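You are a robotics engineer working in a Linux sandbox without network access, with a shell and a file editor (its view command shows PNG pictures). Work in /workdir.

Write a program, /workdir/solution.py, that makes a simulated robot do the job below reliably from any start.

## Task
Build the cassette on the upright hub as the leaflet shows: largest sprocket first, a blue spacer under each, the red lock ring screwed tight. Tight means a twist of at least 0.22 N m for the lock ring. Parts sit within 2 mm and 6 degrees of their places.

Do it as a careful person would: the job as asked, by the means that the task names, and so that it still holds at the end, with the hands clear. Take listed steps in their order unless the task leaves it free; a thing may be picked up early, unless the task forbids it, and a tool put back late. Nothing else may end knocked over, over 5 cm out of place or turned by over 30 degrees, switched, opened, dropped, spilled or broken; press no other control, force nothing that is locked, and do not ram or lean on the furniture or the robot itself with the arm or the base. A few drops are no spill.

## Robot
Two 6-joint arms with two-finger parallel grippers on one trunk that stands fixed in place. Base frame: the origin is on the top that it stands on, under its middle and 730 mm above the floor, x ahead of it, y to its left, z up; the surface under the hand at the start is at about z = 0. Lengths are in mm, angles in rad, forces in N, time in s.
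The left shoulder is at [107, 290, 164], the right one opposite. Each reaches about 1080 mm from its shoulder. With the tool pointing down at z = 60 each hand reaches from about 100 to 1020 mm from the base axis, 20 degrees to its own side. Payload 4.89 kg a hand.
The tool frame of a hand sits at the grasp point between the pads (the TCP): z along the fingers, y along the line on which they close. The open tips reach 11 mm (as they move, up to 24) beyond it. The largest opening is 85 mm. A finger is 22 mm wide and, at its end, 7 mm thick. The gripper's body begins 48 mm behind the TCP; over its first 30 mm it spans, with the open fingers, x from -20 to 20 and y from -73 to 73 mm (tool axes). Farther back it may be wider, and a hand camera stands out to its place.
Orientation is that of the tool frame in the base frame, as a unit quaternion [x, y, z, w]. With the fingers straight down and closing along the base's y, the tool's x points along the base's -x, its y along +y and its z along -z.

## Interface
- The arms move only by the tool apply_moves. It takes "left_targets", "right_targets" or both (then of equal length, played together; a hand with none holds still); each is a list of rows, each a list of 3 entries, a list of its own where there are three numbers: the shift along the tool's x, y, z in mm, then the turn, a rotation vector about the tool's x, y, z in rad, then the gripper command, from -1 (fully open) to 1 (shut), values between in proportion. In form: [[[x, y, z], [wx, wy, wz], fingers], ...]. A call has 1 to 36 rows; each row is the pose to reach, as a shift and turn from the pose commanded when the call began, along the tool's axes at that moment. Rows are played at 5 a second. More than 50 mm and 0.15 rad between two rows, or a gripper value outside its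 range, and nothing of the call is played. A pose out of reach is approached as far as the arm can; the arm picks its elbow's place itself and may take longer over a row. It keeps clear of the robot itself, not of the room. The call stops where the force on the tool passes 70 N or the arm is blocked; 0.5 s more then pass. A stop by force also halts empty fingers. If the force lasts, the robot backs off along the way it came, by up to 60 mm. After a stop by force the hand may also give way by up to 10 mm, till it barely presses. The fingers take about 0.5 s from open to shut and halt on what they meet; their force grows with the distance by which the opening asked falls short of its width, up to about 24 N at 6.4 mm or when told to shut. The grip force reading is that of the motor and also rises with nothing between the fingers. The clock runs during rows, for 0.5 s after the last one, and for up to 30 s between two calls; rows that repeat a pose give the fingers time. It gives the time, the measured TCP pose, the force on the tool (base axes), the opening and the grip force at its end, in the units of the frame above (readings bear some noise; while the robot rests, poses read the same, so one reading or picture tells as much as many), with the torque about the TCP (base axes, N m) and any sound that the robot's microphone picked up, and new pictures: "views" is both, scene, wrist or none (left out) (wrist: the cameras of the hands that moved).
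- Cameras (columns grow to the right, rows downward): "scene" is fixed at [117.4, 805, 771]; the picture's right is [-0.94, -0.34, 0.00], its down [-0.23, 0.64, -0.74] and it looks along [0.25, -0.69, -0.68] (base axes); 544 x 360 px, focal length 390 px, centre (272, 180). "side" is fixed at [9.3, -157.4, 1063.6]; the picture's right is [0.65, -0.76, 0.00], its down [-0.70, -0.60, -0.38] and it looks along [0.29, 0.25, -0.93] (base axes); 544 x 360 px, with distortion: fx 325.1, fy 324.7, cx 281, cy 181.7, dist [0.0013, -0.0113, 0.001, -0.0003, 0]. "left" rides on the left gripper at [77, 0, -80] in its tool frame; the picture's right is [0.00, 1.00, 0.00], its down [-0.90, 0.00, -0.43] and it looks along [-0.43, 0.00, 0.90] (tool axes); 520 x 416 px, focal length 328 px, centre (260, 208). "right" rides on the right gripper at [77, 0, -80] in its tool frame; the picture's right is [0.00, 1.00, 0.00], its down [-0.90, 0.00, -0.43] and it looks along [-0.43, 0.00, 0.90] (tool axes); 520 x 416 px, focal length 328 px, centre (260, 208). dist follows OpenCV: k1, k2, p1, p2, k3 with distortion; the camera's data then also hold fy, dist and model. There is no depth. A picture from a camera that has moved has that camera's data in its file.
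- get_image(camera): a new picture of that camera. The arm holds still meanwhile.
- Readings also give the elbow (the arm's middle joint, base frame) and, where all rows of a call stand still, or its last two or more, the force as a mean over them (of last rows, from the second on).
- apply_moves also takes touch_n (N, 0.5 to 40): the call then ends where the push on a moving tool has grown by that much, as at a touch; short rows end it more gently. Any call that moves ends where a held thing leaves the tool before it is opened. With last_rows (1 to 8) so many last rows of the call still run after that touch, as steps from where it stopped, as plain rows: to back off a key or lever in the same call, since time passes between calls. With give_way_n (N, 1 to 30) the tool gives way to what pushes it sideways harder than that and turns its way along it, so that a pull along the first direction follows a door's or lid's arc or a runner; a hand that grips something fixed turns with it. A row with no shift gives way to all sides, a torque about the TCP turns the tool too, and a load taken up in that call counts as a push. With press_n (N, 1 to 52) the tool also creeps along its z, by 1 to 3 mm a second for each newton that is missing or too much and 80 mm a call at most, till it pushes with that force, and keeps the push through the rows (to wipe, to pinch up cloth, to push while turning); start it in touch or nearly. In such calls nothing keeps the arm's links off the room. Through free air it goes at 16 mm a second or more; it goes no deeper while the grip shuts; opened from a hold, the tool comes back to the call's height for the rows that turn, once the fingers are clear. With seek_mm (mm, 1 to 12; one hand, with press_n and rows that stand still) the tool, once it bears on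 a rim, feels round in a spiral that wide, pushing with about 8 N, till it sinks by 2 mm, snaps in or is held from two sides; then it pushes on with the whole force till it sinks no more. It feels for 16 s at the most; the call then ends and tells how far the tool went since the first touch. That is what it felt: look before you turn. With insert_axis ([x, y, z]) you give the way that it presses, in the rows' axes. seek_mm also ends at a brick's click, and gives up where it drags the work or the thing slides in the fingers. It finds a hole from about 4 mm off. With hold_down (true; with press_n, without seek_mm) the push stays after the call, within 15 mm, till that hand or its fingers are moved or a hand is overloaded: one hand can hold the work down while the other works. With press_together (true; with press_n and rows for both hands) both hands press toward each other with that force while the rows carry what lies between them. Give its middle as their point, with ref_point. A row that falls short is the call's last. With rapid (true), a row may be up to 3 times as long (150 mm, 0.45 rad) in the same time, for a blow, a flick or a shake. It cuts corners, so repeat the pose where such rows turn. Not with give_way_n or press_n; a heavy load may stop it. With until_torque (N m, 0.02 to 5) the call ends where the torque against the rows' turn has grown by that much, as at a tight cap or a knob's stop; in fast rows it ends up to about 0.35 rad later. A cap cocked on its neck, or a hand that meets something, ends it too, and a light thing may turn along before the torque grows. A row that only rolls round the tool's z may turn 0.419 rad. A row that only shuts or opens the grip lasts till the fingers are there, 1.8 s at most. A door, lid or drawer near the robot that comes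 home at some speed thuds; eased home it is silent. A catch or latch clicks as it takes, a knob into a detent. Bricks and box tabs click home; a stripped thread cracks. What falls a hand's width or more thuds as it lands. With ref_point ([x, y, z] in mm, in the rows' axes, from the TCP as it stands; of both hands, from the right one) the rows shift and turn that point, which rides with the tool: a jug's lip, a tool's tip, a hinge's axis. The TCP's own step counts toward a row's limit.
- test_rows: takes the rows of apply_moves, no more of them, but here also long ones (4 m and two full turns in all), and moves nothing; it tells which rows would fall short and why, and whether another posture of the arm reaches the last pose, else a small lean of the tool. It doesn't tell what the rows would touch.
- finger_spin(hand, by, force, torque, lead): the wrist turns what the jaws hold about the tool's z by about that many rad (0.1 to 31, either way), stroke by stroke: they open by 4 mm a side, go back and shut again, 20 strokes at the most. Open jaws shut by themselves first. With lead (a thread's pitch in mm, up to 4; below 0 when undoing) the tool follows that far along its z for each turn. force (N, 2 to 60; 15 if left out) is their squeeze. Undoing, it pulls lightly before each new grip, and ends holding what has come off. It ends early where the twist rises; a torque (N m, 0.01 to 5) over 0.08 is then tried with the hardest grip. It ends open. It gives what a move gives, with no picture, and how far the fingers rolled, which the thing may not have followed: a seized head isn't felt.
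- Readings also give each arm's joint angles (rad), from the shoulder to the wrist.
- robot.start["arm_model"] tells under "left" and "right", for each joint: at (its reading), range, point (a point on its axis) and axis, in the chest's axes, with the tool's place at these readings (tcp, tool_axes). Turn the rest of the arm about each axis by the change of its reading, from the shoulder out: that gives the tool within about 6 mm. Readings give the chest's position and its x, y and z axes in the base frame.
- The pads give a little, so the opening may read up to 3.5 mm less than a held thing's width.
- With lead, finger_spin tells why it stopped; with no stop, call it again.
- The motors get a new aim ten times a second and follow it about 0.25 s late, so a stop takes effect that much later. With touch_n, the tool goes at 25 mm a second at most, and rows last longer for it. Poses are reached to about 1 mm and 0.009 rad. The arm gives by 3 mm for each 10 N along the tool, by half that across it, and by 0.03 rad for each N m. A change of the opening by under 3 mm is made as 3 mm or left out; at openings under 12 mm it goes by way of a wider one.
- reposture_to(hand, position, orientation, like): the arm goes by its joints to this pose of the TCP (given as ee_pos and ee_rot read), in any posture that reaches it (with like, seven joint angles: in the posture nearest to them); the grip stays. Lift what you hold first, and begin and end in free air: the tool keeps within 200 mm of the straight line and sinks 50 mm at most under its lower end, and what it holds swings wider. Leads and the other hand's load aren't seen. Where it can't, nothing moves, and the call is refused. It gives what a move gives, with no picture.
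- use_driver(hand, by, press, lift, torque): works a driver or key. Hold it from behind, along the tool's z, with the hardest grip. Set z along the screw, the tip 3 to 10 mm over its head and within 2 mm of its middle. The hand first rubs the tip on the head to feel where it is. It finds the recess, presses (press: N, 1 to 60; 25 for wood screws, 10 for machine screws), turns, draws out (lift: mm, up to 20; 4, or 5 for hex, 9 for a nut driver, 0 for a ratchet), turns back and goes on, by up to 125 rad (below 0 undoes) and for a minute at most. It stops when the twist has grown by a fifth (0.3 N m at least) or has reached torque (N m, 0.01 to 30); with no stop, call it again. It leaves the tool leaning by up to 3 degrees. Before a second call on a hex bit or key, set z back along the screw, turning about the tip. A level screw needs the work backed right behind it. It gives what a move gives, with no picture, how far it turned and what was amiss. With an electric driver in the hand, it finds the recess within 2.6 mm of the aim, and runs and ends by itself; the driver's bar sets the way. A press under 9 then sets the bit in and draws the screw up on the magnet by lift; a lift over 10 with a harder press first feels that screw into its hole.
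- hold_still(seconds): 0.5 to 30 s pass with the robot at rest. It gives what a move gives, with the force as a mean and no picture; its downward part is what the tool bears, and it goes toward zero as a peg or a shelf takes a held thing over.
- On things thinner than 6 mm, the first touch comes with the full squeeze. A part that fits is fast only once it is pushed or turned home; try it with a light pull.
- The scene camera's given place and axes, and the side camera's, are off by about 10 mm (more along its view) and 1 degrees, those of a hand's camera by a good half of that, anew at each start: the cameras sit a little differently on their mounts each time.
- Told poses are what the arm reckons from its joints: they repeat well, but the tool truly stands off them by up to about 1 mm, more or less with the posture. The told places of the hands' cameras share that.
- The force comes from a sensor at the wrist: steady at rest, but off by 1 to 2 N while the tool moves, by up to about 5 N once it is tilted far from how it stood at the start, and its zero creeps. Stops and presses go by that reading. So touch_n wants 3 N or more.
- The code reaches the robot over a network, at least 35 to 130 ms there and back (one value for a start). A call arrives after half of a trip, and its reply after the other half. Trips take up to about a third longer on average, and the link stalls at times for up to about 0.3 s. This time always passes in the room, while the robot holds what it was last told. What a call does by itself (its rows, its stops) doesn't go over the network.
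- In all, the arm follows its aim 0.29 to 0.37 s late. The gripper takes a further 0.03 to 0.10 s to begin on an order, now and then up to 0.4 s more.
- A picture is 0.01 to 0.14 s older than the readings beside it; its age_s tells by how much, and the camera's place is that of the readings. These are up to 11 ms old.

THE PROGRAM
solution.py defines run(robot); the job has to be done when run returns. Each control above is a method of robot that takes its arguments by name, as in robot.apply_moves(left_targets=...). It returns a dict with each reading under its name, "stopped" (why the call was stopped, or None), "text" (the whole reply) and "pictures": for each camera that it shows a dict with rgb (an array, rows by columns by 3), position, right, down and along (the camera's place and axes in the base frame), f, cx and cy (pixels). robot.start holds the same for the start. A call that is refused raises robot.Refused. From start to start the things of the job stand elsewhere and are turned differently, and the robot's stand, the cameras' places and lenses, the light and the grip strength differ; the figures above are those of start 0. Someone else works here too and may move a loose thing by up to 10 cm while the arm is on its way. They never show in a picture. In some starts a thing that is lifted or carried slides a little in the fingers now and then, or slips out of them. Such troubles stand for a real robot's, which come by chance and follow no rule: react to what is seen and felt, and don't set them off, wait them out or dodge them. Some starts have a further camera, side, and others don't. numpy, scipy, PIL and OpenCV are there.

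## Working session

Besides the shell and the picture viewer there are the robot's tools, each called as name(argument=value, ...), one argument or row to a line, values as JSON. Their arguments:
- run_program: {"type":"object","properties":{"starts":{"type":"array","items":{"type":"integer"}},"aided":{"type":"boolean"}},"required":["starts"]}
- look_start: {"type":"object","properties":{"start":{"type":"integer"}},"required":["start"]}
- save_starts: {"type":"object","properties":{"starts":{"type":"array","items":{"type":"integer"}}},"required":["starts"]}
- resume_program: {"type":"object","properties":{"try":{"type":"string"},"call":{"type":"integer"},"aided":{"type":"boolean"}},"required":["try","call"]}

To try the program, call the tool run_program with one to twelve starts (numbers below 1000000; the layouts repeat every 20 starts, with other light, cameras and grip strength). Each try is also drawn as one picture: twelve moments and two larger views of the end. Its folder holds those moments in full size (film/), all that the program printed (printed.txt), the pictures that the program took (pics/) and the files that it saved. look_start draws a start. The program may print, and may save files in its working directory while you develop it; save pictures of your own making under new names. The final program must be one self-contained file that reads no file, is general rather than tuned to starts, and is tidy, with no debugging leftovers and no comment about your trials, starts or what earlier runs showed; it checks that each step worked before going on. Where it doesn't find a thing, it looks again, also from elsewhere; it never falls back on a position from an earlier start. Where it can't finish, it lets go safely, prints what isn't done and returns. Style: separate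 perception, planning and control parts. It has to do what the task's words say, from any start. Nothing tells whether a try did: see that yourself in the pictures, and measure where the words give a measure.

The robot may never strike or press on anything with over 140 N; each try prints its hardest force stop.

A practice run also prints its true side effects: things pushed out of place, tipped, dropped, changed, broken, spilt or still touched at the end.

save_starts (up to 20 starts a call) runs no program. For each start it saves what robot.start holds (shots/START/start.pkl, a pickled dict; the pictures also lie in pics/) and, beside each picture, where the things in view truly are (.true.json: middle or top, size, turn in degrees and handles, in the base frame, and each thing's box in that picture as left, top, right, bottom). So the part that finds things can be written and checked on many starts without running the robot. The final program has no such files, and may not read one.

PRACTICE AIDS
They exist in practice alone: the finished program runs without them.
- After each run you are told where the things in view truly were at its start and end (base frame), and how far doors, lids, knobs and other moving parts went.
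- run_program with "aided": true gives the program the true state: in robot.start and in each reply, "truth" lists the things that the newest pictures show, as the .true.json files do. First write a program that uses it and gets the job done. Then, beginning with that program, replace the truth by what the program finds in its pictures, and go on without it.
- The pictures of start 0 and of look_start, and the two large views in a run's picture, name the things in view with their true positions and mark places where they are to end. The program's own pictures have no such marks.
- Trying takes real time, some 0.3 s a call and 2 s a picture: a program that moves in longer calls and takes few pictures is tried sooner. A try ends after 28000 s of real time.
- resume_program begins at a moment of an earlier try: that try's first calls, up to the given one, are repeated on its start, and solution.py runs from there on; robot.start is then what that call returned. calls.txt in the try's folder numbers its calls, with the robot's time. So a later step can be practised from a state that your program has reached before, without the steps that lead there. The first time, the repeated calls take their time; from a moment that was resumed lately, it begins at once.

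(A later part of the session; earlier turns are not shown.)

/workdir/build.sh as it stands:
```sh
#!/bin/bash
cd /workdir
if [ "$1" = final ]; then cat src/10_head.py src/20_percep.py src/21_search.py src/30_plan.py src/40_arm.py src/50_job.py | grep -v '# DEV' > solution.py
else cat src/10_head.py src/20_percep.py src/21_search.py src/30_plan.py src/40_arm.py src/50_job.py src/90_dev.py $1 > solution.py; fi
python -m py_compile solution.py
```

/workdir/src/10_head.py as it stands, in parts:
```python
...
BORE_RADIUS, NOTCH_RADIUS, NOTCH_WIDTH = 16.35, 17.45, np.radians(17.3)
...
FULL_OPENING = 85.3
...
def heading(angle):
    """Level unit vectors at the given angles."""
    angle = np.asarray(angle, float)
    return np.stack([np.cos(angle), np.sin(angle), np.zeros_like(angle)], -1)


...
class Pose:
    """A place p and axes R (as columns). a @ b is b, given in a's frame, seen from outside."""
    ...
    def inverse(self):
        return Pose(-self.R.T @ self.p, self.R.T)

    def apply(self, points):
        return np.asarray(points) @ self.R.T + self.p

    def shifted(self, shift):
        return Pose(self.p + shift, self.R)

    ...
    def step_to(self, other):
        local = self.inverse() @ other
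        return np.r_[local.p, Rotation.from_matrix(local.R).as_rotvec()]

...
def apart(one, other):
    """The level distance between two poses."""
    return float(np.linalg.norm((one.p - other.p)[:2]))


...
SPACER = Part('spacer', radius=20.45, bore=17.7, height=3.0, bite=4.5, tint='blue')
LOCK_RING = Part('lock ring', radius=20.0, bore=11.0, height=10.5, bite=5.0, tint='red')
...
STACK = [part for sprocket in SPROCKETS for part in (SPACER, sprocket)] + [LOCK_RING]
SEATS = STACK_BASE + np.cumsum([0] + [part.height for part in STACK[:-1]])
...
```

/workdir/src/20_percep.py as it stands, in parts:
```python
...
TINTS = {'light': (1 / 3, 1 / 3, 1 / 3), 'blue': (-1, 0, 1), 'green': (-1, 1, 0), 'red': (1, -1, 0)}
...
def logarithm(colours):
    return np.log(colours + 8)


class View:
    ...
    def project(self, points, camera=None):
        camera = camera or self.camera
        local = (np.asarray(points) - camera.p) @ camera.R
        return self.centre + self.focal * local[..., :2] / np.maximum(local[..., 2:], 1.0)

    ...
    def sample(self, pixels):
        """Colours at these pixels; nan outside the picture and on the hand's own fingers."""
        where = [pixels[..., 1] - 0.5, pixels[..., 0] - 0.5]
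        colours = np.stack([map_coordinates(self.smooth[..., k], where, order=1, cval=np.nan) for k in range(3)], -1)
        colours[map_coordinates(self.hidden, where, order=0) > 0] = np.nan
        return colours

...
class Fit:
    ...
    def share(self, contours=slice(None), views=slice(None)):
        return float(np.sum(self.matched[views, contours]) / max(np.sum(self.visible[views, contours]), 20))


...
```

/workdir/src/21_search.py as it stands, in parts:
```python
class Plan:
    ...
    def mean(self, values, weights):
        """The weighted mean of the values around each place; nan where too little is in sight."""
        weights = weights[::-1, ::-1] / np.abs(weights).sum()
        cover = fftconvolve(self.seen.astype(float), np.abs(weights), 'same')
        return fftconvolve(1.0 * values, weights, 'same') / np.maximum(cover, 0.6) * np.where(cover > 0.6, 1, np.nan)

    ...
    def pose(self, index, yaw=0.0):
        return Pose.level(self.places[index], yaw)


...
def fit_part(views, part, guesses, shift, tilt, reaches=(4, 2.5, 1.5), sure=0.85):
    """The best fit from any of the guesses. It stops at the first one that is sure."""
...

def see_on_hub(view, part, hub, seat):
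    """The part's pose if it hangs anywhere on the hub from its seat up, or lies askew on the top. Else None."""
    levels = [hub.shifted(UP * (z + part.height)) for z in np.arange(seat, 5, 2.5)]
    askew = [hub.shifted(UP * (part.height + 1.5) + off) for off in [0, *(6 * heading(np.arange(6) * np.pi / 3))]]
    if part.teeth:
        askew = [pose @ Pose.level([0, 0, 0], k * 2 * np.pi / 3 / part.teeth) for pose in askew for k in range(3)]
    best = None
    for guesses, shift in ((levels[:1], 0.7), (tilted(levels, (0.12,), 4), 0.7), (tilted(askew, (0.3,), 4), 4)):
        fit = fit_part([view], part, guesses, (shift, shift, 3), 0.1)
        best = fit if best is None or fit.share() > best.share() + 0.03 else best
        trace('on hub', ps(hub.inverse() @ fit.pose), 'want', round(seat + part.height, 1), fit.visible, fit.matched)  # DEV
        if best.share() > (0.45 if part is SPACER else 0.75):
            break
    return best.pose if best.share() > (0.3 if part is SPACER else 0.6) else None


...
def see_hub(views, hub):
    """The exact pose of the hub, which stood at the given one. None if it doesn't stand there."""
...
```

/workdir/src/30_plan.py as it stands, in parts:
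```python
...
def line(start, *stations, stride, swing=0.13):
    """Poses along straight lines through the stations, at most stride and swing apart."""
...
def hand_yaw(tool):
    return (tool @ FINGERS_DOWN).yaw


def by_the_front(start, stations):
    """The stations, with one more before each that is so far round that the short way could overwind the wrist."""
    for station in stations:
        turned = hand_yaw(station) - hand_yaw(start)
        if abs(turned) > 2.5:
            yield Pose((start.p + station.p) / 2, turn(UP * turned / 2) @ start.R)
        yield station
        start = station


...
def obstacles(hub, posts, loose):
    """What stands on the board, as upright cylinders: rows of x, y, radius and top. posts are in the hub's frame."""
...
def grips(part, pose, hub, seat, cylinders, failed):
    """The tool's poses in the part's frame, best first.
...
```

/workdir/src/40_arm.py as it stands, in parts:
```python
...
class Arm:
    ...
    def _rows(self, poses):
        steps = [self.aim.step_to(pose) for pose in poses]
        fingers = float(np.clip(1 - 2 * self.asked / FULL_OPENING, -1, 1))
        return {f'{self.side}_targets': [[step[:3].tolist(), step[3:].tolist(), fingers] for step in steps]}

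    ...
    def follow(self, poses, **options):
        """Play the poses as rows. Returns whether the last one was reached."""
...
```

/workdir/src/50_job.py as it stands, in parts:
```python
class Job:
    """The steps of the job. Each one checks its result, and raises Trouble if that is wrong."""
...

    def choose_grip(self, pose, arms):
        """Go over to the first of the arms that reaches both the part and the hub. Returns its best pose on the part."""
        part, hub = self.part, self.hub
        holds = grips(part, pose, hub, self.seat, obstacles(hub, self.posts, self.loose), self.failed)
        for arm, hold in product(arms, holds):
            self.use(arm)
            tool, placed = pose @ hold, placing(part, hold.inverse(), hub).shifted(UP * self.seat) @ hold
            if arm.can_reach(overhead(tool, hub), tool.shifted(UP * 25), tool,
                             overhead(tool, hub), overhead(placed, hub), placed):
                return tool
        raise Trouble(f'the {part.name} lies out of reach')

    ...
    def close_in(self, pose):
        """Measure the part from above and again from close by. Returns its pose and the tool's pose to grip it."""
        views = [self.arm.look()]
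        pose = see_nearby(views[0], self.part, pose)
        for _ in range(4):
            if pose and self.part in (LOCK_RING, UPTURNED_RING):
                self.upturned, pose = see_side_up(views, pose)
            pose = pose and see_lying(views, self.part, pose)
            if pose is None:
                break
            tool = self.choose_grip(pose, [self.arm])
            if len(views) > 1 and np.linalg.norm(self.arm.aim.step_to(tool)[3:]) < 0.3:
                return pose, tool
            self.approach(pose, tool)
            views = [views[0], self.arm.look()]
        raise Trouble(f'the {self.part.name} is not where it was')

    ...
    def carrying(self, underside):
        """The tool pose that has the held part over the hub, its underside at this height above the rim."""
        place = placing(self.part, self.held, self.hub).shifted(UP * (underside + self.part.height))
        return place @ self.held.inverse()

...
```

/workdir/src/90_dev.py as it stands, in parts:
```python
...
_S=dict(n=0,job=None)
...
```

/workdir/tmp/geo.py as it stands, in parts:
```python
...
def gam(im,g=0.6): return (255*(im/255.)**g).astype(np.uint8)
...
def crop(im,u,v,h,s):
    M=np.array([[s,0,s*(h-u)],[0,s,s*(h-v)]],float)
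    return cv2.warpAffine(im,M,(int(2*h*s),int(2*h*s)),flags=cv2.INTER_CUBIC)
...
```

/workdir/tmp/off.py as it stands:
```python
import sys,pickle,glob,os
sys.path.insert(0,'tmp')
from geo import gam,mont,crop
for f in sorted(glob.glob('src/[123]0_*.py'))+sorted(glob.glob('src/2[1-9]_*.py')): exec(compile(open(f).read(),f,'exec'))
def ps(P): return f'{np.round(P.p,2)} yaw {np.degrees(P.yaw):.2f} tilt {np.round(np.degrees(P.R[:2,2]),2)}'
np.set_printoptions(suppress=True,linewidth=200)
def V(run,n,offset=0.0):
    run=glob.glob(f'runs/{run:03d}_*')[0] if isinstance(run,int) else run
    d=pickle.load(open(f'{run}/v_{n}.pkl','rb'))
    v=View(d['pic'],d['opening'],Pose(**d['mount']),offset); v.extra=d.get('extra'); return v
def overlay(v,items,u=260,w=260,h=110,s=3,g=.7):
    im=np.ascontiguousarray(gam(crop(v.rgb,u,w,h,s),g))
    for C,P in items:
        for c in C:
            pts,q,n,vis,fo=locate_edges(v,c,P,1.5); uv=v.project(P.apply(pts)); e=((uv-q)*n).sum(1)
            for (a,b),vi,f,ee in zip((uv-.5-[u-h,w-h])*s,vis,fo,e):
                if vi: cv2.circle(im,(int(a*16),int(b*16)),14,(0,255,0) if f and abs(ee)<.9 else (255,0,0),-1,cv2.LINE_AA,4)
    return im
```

```bash
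cd /workdir; cat > tmp/a.py <<'E'
trace=lambda *a:None
exec(open('tmp/off.py').read())
ims=[]
for r,n in (('runs/042_start3013',96),('runs/042_start3013',98),('runs/042_start3013',100)):
    v=V(r,n); hub=Pose(**v.extra['hub']); u,w=v.project(hub.p).astype(int)
    ims.append(np.ascontiguousarray(gam(crop(v.rgb,u,w,95,2),.7)))
ims2=[]
for n in (48,49,50,51,52,70,72,74):
    v=V('runs/042_start2011',n); ims2.append(cv2.resize(gam(v.rgb,.7),(285,228)))
im=np.vstack([np.hstack(ims),np.hstack(ims2[:4]),np.hstack(ims2[4:])])
cv2.imwrite('tmp/a.png',im[...,::-1])
E
python tmp/a.py; sed -n 8,17p runs/042_start2011/trace.txt | cut -c1-250; grep -n -E "v9[0-9]|v10[0-9]" runs/042_start123459/trace.txt | cut -c1-170 | tail -32
```

```text
[81 #0 v17] survey left False lo[325 464  23] sp[315 415  28] sp[315 325  28] sp[315 235  26] sp[220 235  26] sp[220 325  26] sp[220 415  27] sp[411 326  26] sp[411 236  27]
[115 #0 v19] pick spacer [220.0, 415.1, 26.5] y0.0 t[0.0, 0.0] hand 0 0.4
[122 #0 v19] grip 40.8 bite 8.1 [ 1.7 -0.1  2.3] [ 0.9 -0.2 -0.3]
[127 #0 v20] held [-0.3, -0.1, -18.2] y0.1 t[-22.6, -0.7]
[127 #0 v20] hub [334.8, 95.0, 133.0] y-89.5 t[-0.2, -0.1] [48 72 48 48 72] [41 49  0 48 40]
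[129 #0 v21] held [-0.2, -0.1, -18.2] y0.2 t[-21.7, -0.7]
[129 #0 v21] hub [334.5, 95.0, 133.0] y-89.7 t[-0.2, -0.1] [ 79 126  96  96 144] [71 90 40 59 79]
[139 #0 v21] entry -6.1 of -6.5 [ 1.2 -0.8  1.3] -0.08
[146 #0 v21] down -31.6 of -31.7 [ 1.4 -0.4  1.8] -0.06
[150 #0 v22] hub [335.0, 94.8, 133.0] y-89.8 t[0.0, -0.1] [48 36 48 48 72] [48 19 48 16 48]
156:[735 #14 v96] held [-0.0, 0.0, -18.9] y0.6 t[-0.2, -0.8]
157:[735 #14 v96] hub [335.2, 94.6, 132.8] y-89.8 t[0.1, 0.1] [43 45 48 48 72] [42 26 26 27 34]
158:[738 #14 v97] held [0.3, -0.0, -18.8] y0.6 t[0.5, 0.4]
159:[738 #14 v97] hub [335.1, 94.8, 132.8] y-89.7 t[0.0, -0.1] [ 91  77  96  96 144] [69 34 66 41 67]
160:[744 #14 v97] entry -2.0 of -2.6 [-0.1  0.  -0.3] 0.04
161:[747 #14 v98] hub [335.1, 95.0, 132.8] y-89.7 t[0.1, 0.0] [48 36 48 48 72] [48  9 48 19 25]
162:[747 #14 v98] on hub [-0.0, -0.1, -0.6] y0.0 t[0.6, 0.2] want -0.4 [[72 68]] [[65 41]]
163:[761 #15 v100] pick 11-tooth sprocket [315.3, -39.5, 24.2] y28.7 t[0.0, 0.0] hand 70 0.0
164:[766 #15 v100] grip 48.7 bite 4.1 [ 0.1 -0.2  0.9] [-0.9  0.1 -0.4]
165:[772 #15 v101] held [-1.0, -0.0, -17.0] y-40.7 t[-0.2, 0.0]
166:[772 #15 v101] hub [335.8, 95.8, 132.9] y-90.2 t[-0.0, -0.0] [31 57 48 48 72] [30 34 28 44 26]
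167:[774 #15 v102] held [-1.0, -0.0, -17.0] y-40.6 t[-0.1, -0.1]
168:[774 #15 v102] hub [335.5, 95.8, 132.9] y-90.2 t[0.2, 0.1] [ 79 129  96  96 144] [60 65 43 54 51]
169:[778 #15 v102] entry -0.3 of -0.4 [ 0.3 -0.3  0.5] 0.01
170:[782 #15 v103] hub [335.0, 95.4, 132.9] y-90.4 t[0.1, 0.0] [48 72 48 48 72] [30 48 48 17 31]
171:[782 #15 v103] on hub [-0.7, 0.9, -0.1] y-0.2 t[-2.8, -1.9] want 1.4 [[61 27]] [[43 18]]
172:[782 #15 v103] on hub [-1.2, 0.7, 0.6] y-0.8 t[-3.9, 0.2] want 1.4 [[61 26]] [[43 24]]
173:[787 #15 v103] pick 11-tooth sprocket [335.7, 96.6, 133.5] y-91.3 t[0.2, 3.9] hand -1 0.07
174:[792 #15 v103] grip 48.7 bite 4.4 [0.3 1.6 1. ] [-0.5  0.6 -0.2]
175:[797 #15 v104] held [-0.5, 0.0, -16.7] y-88.8 t[0.2, -2.5]
176:[797 #15 v104] hub [335.3, 95.0, 132.9] y-90.1 t[-0.3, 0.1] [46 36 48 48 72] [46 20 35 43 33]
177:[799 #15 v105] held [-0.4, 0.0, -16.7] y-88.9 t[0.1, -2.6]
178:[799 #15 v105] hub [335.2, 95.1, 132.9] y-90.1 t[-0.3, 0.0] [ 94  72  96  96 144] [94 25 84 65 18]
179:[803 #15 v105] entry 0.1 of 0.3 [0.1 2.6 1.4] 0.01
180:[806 #15 v106] hub [334.8, 95.1, 132.9] y-90.3 t[-0.1, -0.0] [48 36 48 48 72] [48  8 48 28 17]
181:[806 #15 v106] on hub [0.0, 0.4, 0.6] y0.2 t[-0.0, 0.1] want 1.4 [[63 27]] [[63 27]]
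182:[812 #16 v107] side up 0.98 0.86
183:[820 #16 v108] side up 0.94 0.64
184:[820 #16 v108] pick lock ring [377.9, 432.1, 21.5] y-0.0 t[0.0, 0.0] hand 0 0.0
185:[826 #16 v108] grip 40.0 bite 4.9 [-0.4  0.4 -0.1] [-0.1 -0.7 -0.3]
186:[831 #16 v109] held [-0.1, 0.0, -17.8] y0.3 t[-0.6, 0.5]
187:[831 #16 v109] hub [334.9, 94.8, 132.8] y-89.7 t[0.0, 0.2] [44 47 48 48 72] [44 27 26 26 36]
```

View /workdir/tmp/a.png

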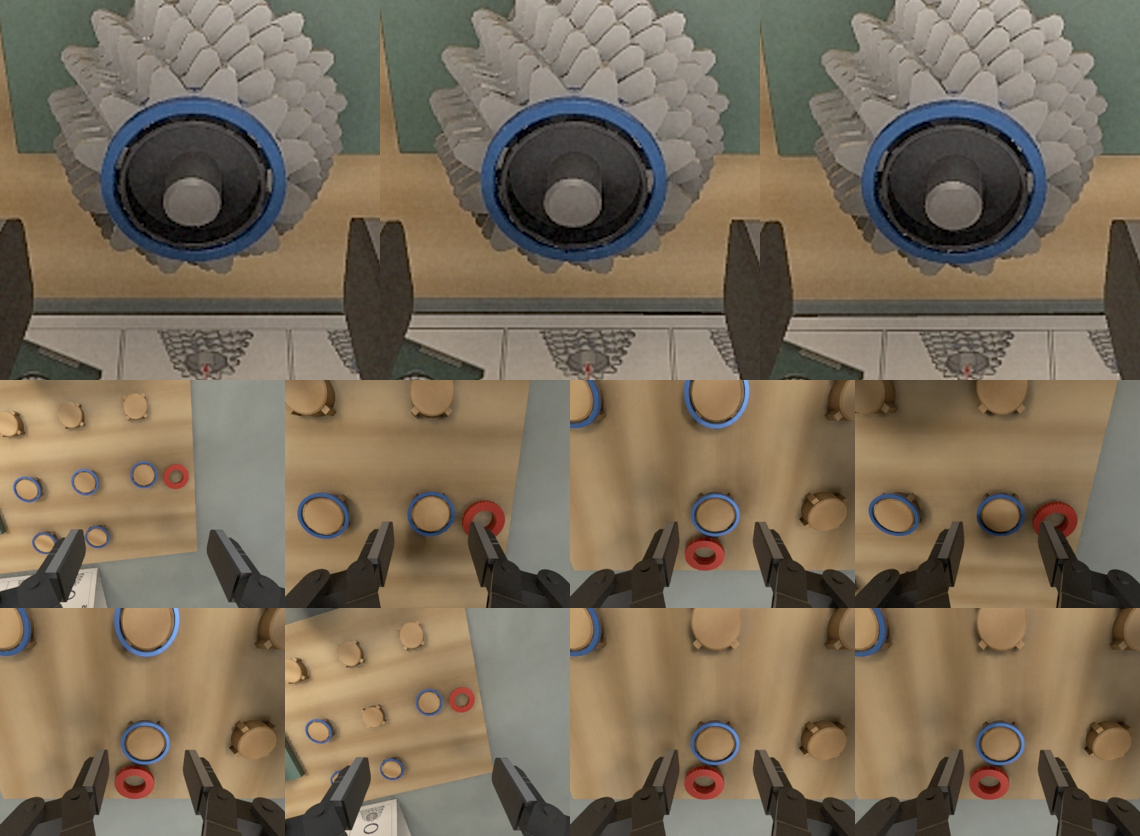

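```bash
cd /workdir; cat > tmp/hubtest.py <<'E'
import re,sys
L=[]
trace=lambda *a:None
exec(open('tmp/off.py').read())
def blue(view,pose,r=18.1):
    t=logarithm(view.sample(view.project(pose.apply(heading(np.arange(60)*np.pi/30)*r))))@TINTS['blue']
    return np.round(np.nanpercentile(t,[10,50,75,90]),2)
for run in sys.argv[1:]:
    ns=sorted({(int(m[1]),int(m[2])) for m in re.finditer(r'#(\d+) v(\d+)\] on hub',open(run+'/trace.txt').read())})
    for k,n in ns:
        if k>15 or k<6: continue
        v=V(run,n); hub=see_hub([v],Pose(**v.extra['hub']))
        if hub is None: continue
        out=[]
        for j in (k,k+1):
            if j>15: continue
            part=STACK[j]; p=see_on_hub(v,part,hub,SEATS[j])
            if p is None: out.append(f'{j}:None'); continue
            sh=fit_part([v],part,[p],(.1,.1,.1),0,(1.5,)).share()
            out.append(f'{"PRESENT" if j==k else "FALSE"} {j}: sh{sh:.2f} z{(hub.inverse()@p).p[2]-SEATS[j]-part.height:.1f} off{apart(p,hub):.1f} {blue(v,p,18.1 if part.teeth else 19)}')
        print(run[-8:],n,*out,flush=True)
E
(OMP_NUM_THREADS=1 timeout 550 python tmp/hubtest.py runs/042_start3013 runs/042_start5 runs/042_start8 runs/042_start6 runs/042_start0 runs/042_start3 > tmp/h1.txt &  OMP_NUM_THREADS=1 timeout 550 python tmp/hubtest.py runs/042_start2011 runs/042_start4014 runs/042_start60017 runs/042_start70018 runs/042_start123459 runs/042_start345676 > tmp/h2.txt; wait); wc -l tmp/h?.txt; grep -h FALSE tmp/h?.txt | cut -c1-150 | head -40; grep 3013 tmp/h1.txt | cut -c1-120
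```

```text
   72 tmp/h1.txt
   61 tmp/h2.txt
  133 total
tart3013 82 PRESENT 12: sh0.67 z-0.4 off0.3 [0.05 1.06 1.12 1.15] FALSE 13: sh0.56 z10.1 off7.3 [-0.04  0.07  0.2   0.53]
tart3013 92 PRESENT 14: sh0.85 z-0.7 off0.2 [0.9  1.06 1.11 1.14] FALSE 15: sh0.66 z1.5 off5.9 [-0.01  0.19  0.98  1.05]
2_start5 92 PRESENT 10: sh0.51 z-0.4 off0.0 [-0.07  0.94  0.98  1.  ] FALSE 11: sh0.65 z0.8 off0.8 [-0.1   0.16  0.65  0.85]
2_start5 112 PRESENT 14: sh0.82 z-0.8 off0.2 [0.72 0.95 0.98 1.  ] FALSE 15: sh0.59 z2.9 off6.3 [-0.1   0.48  0.88  0.94]
2_start8 92 PRESENT 14: sh0.76 z-1.0 off0.2 [0.66 1.03 1.05 1.07] FALSE 15: sh0.59 z-0.8 off3.9 [0.   0.9  0.99 1.04]
2_start6 92 PRESENT 14: sh0.74 z-1.0 off0.2 [0.65 0.92 0.95 0.96] FALSE 15: sh0.55 z3.5 off6.9 [-0.13  0.37  0.84  0.9 ]
2_start0 62 PRESENT 8: sh0.51 z-0.2 off0.1 [-0.08  0.96  1.03  1.05] FALSE 9: sh0.57 z0.7 off0.7 [-0.08  0.22  0.7   0.93]
2_start0 92 PRESENT 14: sh0.82 z-0.7 off0.1 [0.75 0.99 1.03 1.06] FALSE 15: sh0.59 z4.4 off7.5 [-0.03  0.43  0.88  1.  ]
2_start3 102 PRESENT 14: sh0.70 z-0.7 off0.1 [0.7  0.93 0.97 0.98] FALSE 15: sh0.60 z1.3 off5.6 [-0.14  0.21  0.77  0.83]
tart4014 72 PRESENT 10: sh0.54 z0.0 off0.1 [-0.03  0.92  0.96  0.99] FALSE 11: sh0.66 z0.5 off0.7 [-0.06  0.22  0.62  0.88]
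tart4014 82 PRESENT 12: sh0.63 z-0.2 off0.3 [0.03 0.92 0.95 0.97] FALSE 13: sh0.73 z0.4 off0.7 [-0.01  0.24  0.73  0.9 ]
tart4014 92 PRESENT 14: sh0.86 z-0.5 off0.0 [0.76 0.95 0.98 1.  ] FALSE 15: sh0.64 z1.6 off5.4 [-0.11  0.49  0.86  0.9 ]
art70018 92 PRESENT 14: sh0.72 z-0.9 off0.2 [0.68 1.01 1.06 1.09] FALSE 15: sh0.62 z5.5 off7.7 [-0.01  0.51  0.98  1.04]
rt345676 92 PRESENT 14: sh0.80 z-0.6 off0.2 [0.69 0.91 0.92 0.94] FALSE 15: sh0.61 z3.6 off7.2 [-0.09  0.41  0.85  0.88]
tart3013 52 PRESENT 6: sh0.52 z-0.8 off0.3 [-0.04  0.98  1.09  1.13] 7:None
tart3013 57 PRESENT 7: sh0.89 z-0.9 off0.3 [-0.18 -0.15 -0.14 -0.1 ] 8:None
tart3013 62 PRESENT 8: sh0.52 z-0.2 off0.4 [-0.04  1.04  1.11  1.15] 9:None
tart3013 67 PRESENT 9: sh0.94 z-0.9 off0.2 [-0.18 -0.16 -0.13 -0.08] 10:None
tart3013 72 PRESENT 10: sh0.52 z-0.5 off0.0 [0.03 1.04 1.1  1.13] 11:None
tart3013 77 PRESENT 11: sh0.91 z-1.0 off0.2 [-0.18 -0.16 -0.08 -0.02] 12:None
tart3013 82 PRESENT 12: sh0.67 z-0.4 off0.3 [0.05 1.06 1.12 1.15] FALSE 13: sh0.56 z10.1 off7.3 [-0.04  0.07  0.2   0.53
tart3013 87 PRESENT 13: sh0.99 z-1.1 off0.2 [-0.27 -0.2  -0.16 -0.15] 14:None
tart3013 92 PRESENT 14: sh0.85 z-0.7 off0.2 [0.9  1.06 1.11 1.14] FALSE 15: sh0.66 z1.5 off5.9 [-0.01  0.19  0.98  1.05]
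tart3013 96 PRESENT 15: sh0.63 z3.6 off2.4 [0.45 0.81 0.88 0.94]
tart3013 98 PRESENT 15: sh0.67 z3.6 off7.4 [-0.15  0.07  0.85  0.91]
tart3013 100 PRESENT 15: sh0.67 z3.2 off7.1 [-0.15  0.12  0.83  0.9 ]
tart3013 102 PRESENT 15: sh0.68 z4.9 off7.7 [-0.15  0.39  0.84  0.88]
tart3013 104 PRESENT 15: sh0.66 z0.5 off5.0 [-0.11  0.43  0.86  0.9 ]
tart3013 106 PRESENT 15: sh0.66 z2.3 off6.2 [-0.13  0.27  0.86  0.9 ]
tart3013 108 PRESENT 15: sh0.64 z3.6 off7.2 [-0.14  0.26  0.87  0.92]
tart3013 110 PRESENT 15: sh0.69 z3.7 off7.4 [-0.16  0.14  0.85  0.9 ]
tart3013 112 PRESENT 15: sh0.56 z-0.8 off4.2 [-0.14  0.76  0.88  0.93]
tart3013 114 PRESENT 15: sh0.66 z3.5 off7.0 [-0.14  0.1   0.86  0.93]
tart3013 116 PRESENT 15: sh0.64 z3.2 off2.3 [0.42 0.7  0.87 0.92]
tart3013 118 PRESENT 15: sh0.68 z3.4 off7.2 [-0.14  0.15  0.84  0.9 ]
tart3013 120 PRESENT 15: sh0.64 z4.0 off7.8 [-0.13  0.02  0.58  0.88]
```

```bash
cd /workdir; grep -h -o -E "PRESENT (7|9|11|13|15): .*\]" tmp/h?.txt | grep -v "sh0.[56]" | sed 's/.*\[//; s/\]//' | awk '{print $4}' | sort -n | tail -4
python - <<'E'
s=open('/workdir/src/21_search.py').read()
s=s.replace('''def see_on_hub(view, part, hub, seat):''','''def hides_spacer(view, pose):
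    """Whether no blue shows where a sprocket at this pose has its metal. Teeth lower in the stack can mimic its own."""
    places = pose.apply(heading(np.arange(60) * np.pi / 30) * (NOTCH_RADIUS + 0.7))
    return np.mean(logarithm(view.sample(view.project(places))) @ TINTS['blue'] > 0.4) < 0.08


def see_on_hub(view, part, hub, seat):''')
s=s.replace('''        best = fit if best is None or fit.share() > best.share() + 0.03 else best
''','''        best = fit if best is None or fit.share() > best.share() + 0.03 else best
''')
s=s.replace('''    return best.pose if best.share() > (0.3 if part is SPACER else 0.6) else None
''','''    if part.teeth and not hides_spacer(view, best.pose):
        return None
    return best.pose if best.share() > (0.3 if part is SPACER else 0.6) else None
''')
open('/workdir/src/21_search.py','w').write(s)

s=open('/workdir/src/50_job.py').read()
s=s.replace('''    def choose_grip(self, pose, arms):
        """Go over to the first of the arms that reaches both the part and the hub. Returns its best pose on the part."""
        part, hub = self.part, self.hub
        holds = grips(part, pose, hub, self.seat, obstacles(hub, self.posts, self.loose), self.failed)
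''','''    def choose_grip(self, pose, arms, settle=False):
        """Go over to the first of the arms that reaches both the part and the hub. Returns its best pose on the part.

        With settle, the grips for which the hand is already turned go first.
        """
        part, hub = self.part, self.hub
        holds = grips(part, pose, hub, self.seat, obstacles(hub, self.posts, self.loose), self.failed)
        holds.sort(key=lambda hold: settle and not turned_alike(self.arm.aim, pose @ hold))
''')
s=s.replace('''        for _ in range(4):
            if pose and self.part in (LOCK_RING''','''        for looks in range(4):
            if pose and self.part in (LOCK_RING''')
s=s.replace('''            tool = self.choose_grip(pose, [self.arm])
            if len(views) > 1 and np.linalg.norm(self.arm.aim.step_to(tool)[3:]) < 0.3:
''','''            tool = self.choose_grip(pose, [self.arm], settle=looks > 1)
            if looks and turned_alike(self.arm.aim, tool):
''')
open('/workdir/src/50_job.py','w').write(s)
s=open('/workdir/src/30_plan.py').read()
s=s.replace('''def by_the_front(''','''def turned_alike(one, other):
    return np.linalg.norm(one.step_to(other)[3:]) < 0.3


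def by_the_front(''')
open('/workdir/src/30_plan.py','w').write(s)
E
sed -i 's/if k>15 or k<6: continue/if k>15: continue/' tmp/hubtest.py
(OMP_NUM_THREADS=1 timeout 560 python tmp/hubtest.py runs/042_start3013 runs/042_start5 runs/042_start8 runs/042_start6 runs/042_start0 runs/042_start3 > tmp/h1.txt &  OMP_NUM_THREADS=1 timeout 560 python tmp/hubtest.py runs/042_start2011 runs/042_start4014 runs/042_start60017 runs/042_start70018 runs/042_start123459 runs/042_start345676 > tmp/h2.txt; wait); wc -l tmp/h?.txt; grep -h FALSE tmp/h?.txt | cut -c1-150 | head; grep -h -v PRESENT tmp/h?.txt
```

```text
0.06
0.09
0.09
0.1
  111 tmp/h1.txt
   97 tmp/h2.txt
  208 total
2_start5 26 1:None FALSE 2: sh0.54 z-4.1 off0.2 [-0.23  0.72  0.84  0.85]
2_start5 46 3:None FALSE 4: sh0.50 z-4.4 off0.2 [-0.21  0.77  0.84  0.86]
2_start3 36 3:None FALSE 4: sh0.48 z-4.7 off0.1 [-0.23  0.65  0.8   0.82]
tart3013 96 15:None
tart3013 98 15:None
tart3013 100 15:None
tart3013 102 15:None
tart3013 104 15:None
tart3013 106 15:None
tart3013 108 15:None
tart3013 110 15:None
tart3013 112 15:None
tart3013 114 15:None
tart3013 116 15:None
tart3013 118 15:None
tart3013 120 15:None
2_start5 26 1:None FALSE 2: sh0.54 z-4.1 off0.2 [-0.23  0.72  0.84  0.85]
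2_start5 46 3:None FALSE 4: sh0.50 z-4.4 off0.2 [-0.21  0.77  0.84  0.86]
2_start3 36 3:None FALSE 4: sh0.48 z-4.7 off0.1 [-0.23  0.65  0.8   0.82]
```

```bash
cd /workdir; cat > src/dev15.py <<'E'
_line_up=Job.line_up
def _dropping(self):
    rng=_S['rng']
    if self.done in _S['drops']:
        _S['drops'].remove(self.done); arm=self.arm
        goal=self.carrying(36).shifted(55*heading(hand_yaw(self.carrying(0))))
        poses=line(arm.aim,goal,self.carrying(26),stride=35.0)[:33]; k=int(len(poses)*rng.random()**0.6)
        poses=poses+[poses[-1]]*3; rows=arm._rows(poses)
        for r in rows[f'{arm.side}_targets'][k:k+4]: r[2]=float(np.clip(1-2*(self.part.width+10)/FULL_OPENING,-1,1))
        arm.reading=arm.robot.apply_moves(**rows,views='none'); arm.aim=arm.pose
        trace('DROP',self.part.name,np.round(poses[k].p),arm.opening)
        arm.follow([arm.aim]*3)
    _line_up(self)
Job.line_up=_dropping
_run=run
def run(robot):
    _S['rng']=np.random.default_rng(int(abs(robot.start['right_ee_pos'][0]*1000+robot.start['left_ee_pos'][1]*10)))
    _S['drops']=list(_S['rng'].choice(np.arange(6,17),6,replace=False))
    _run(robot)
E
./build.sh src/dev15.py
```

```text
(no output)
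```

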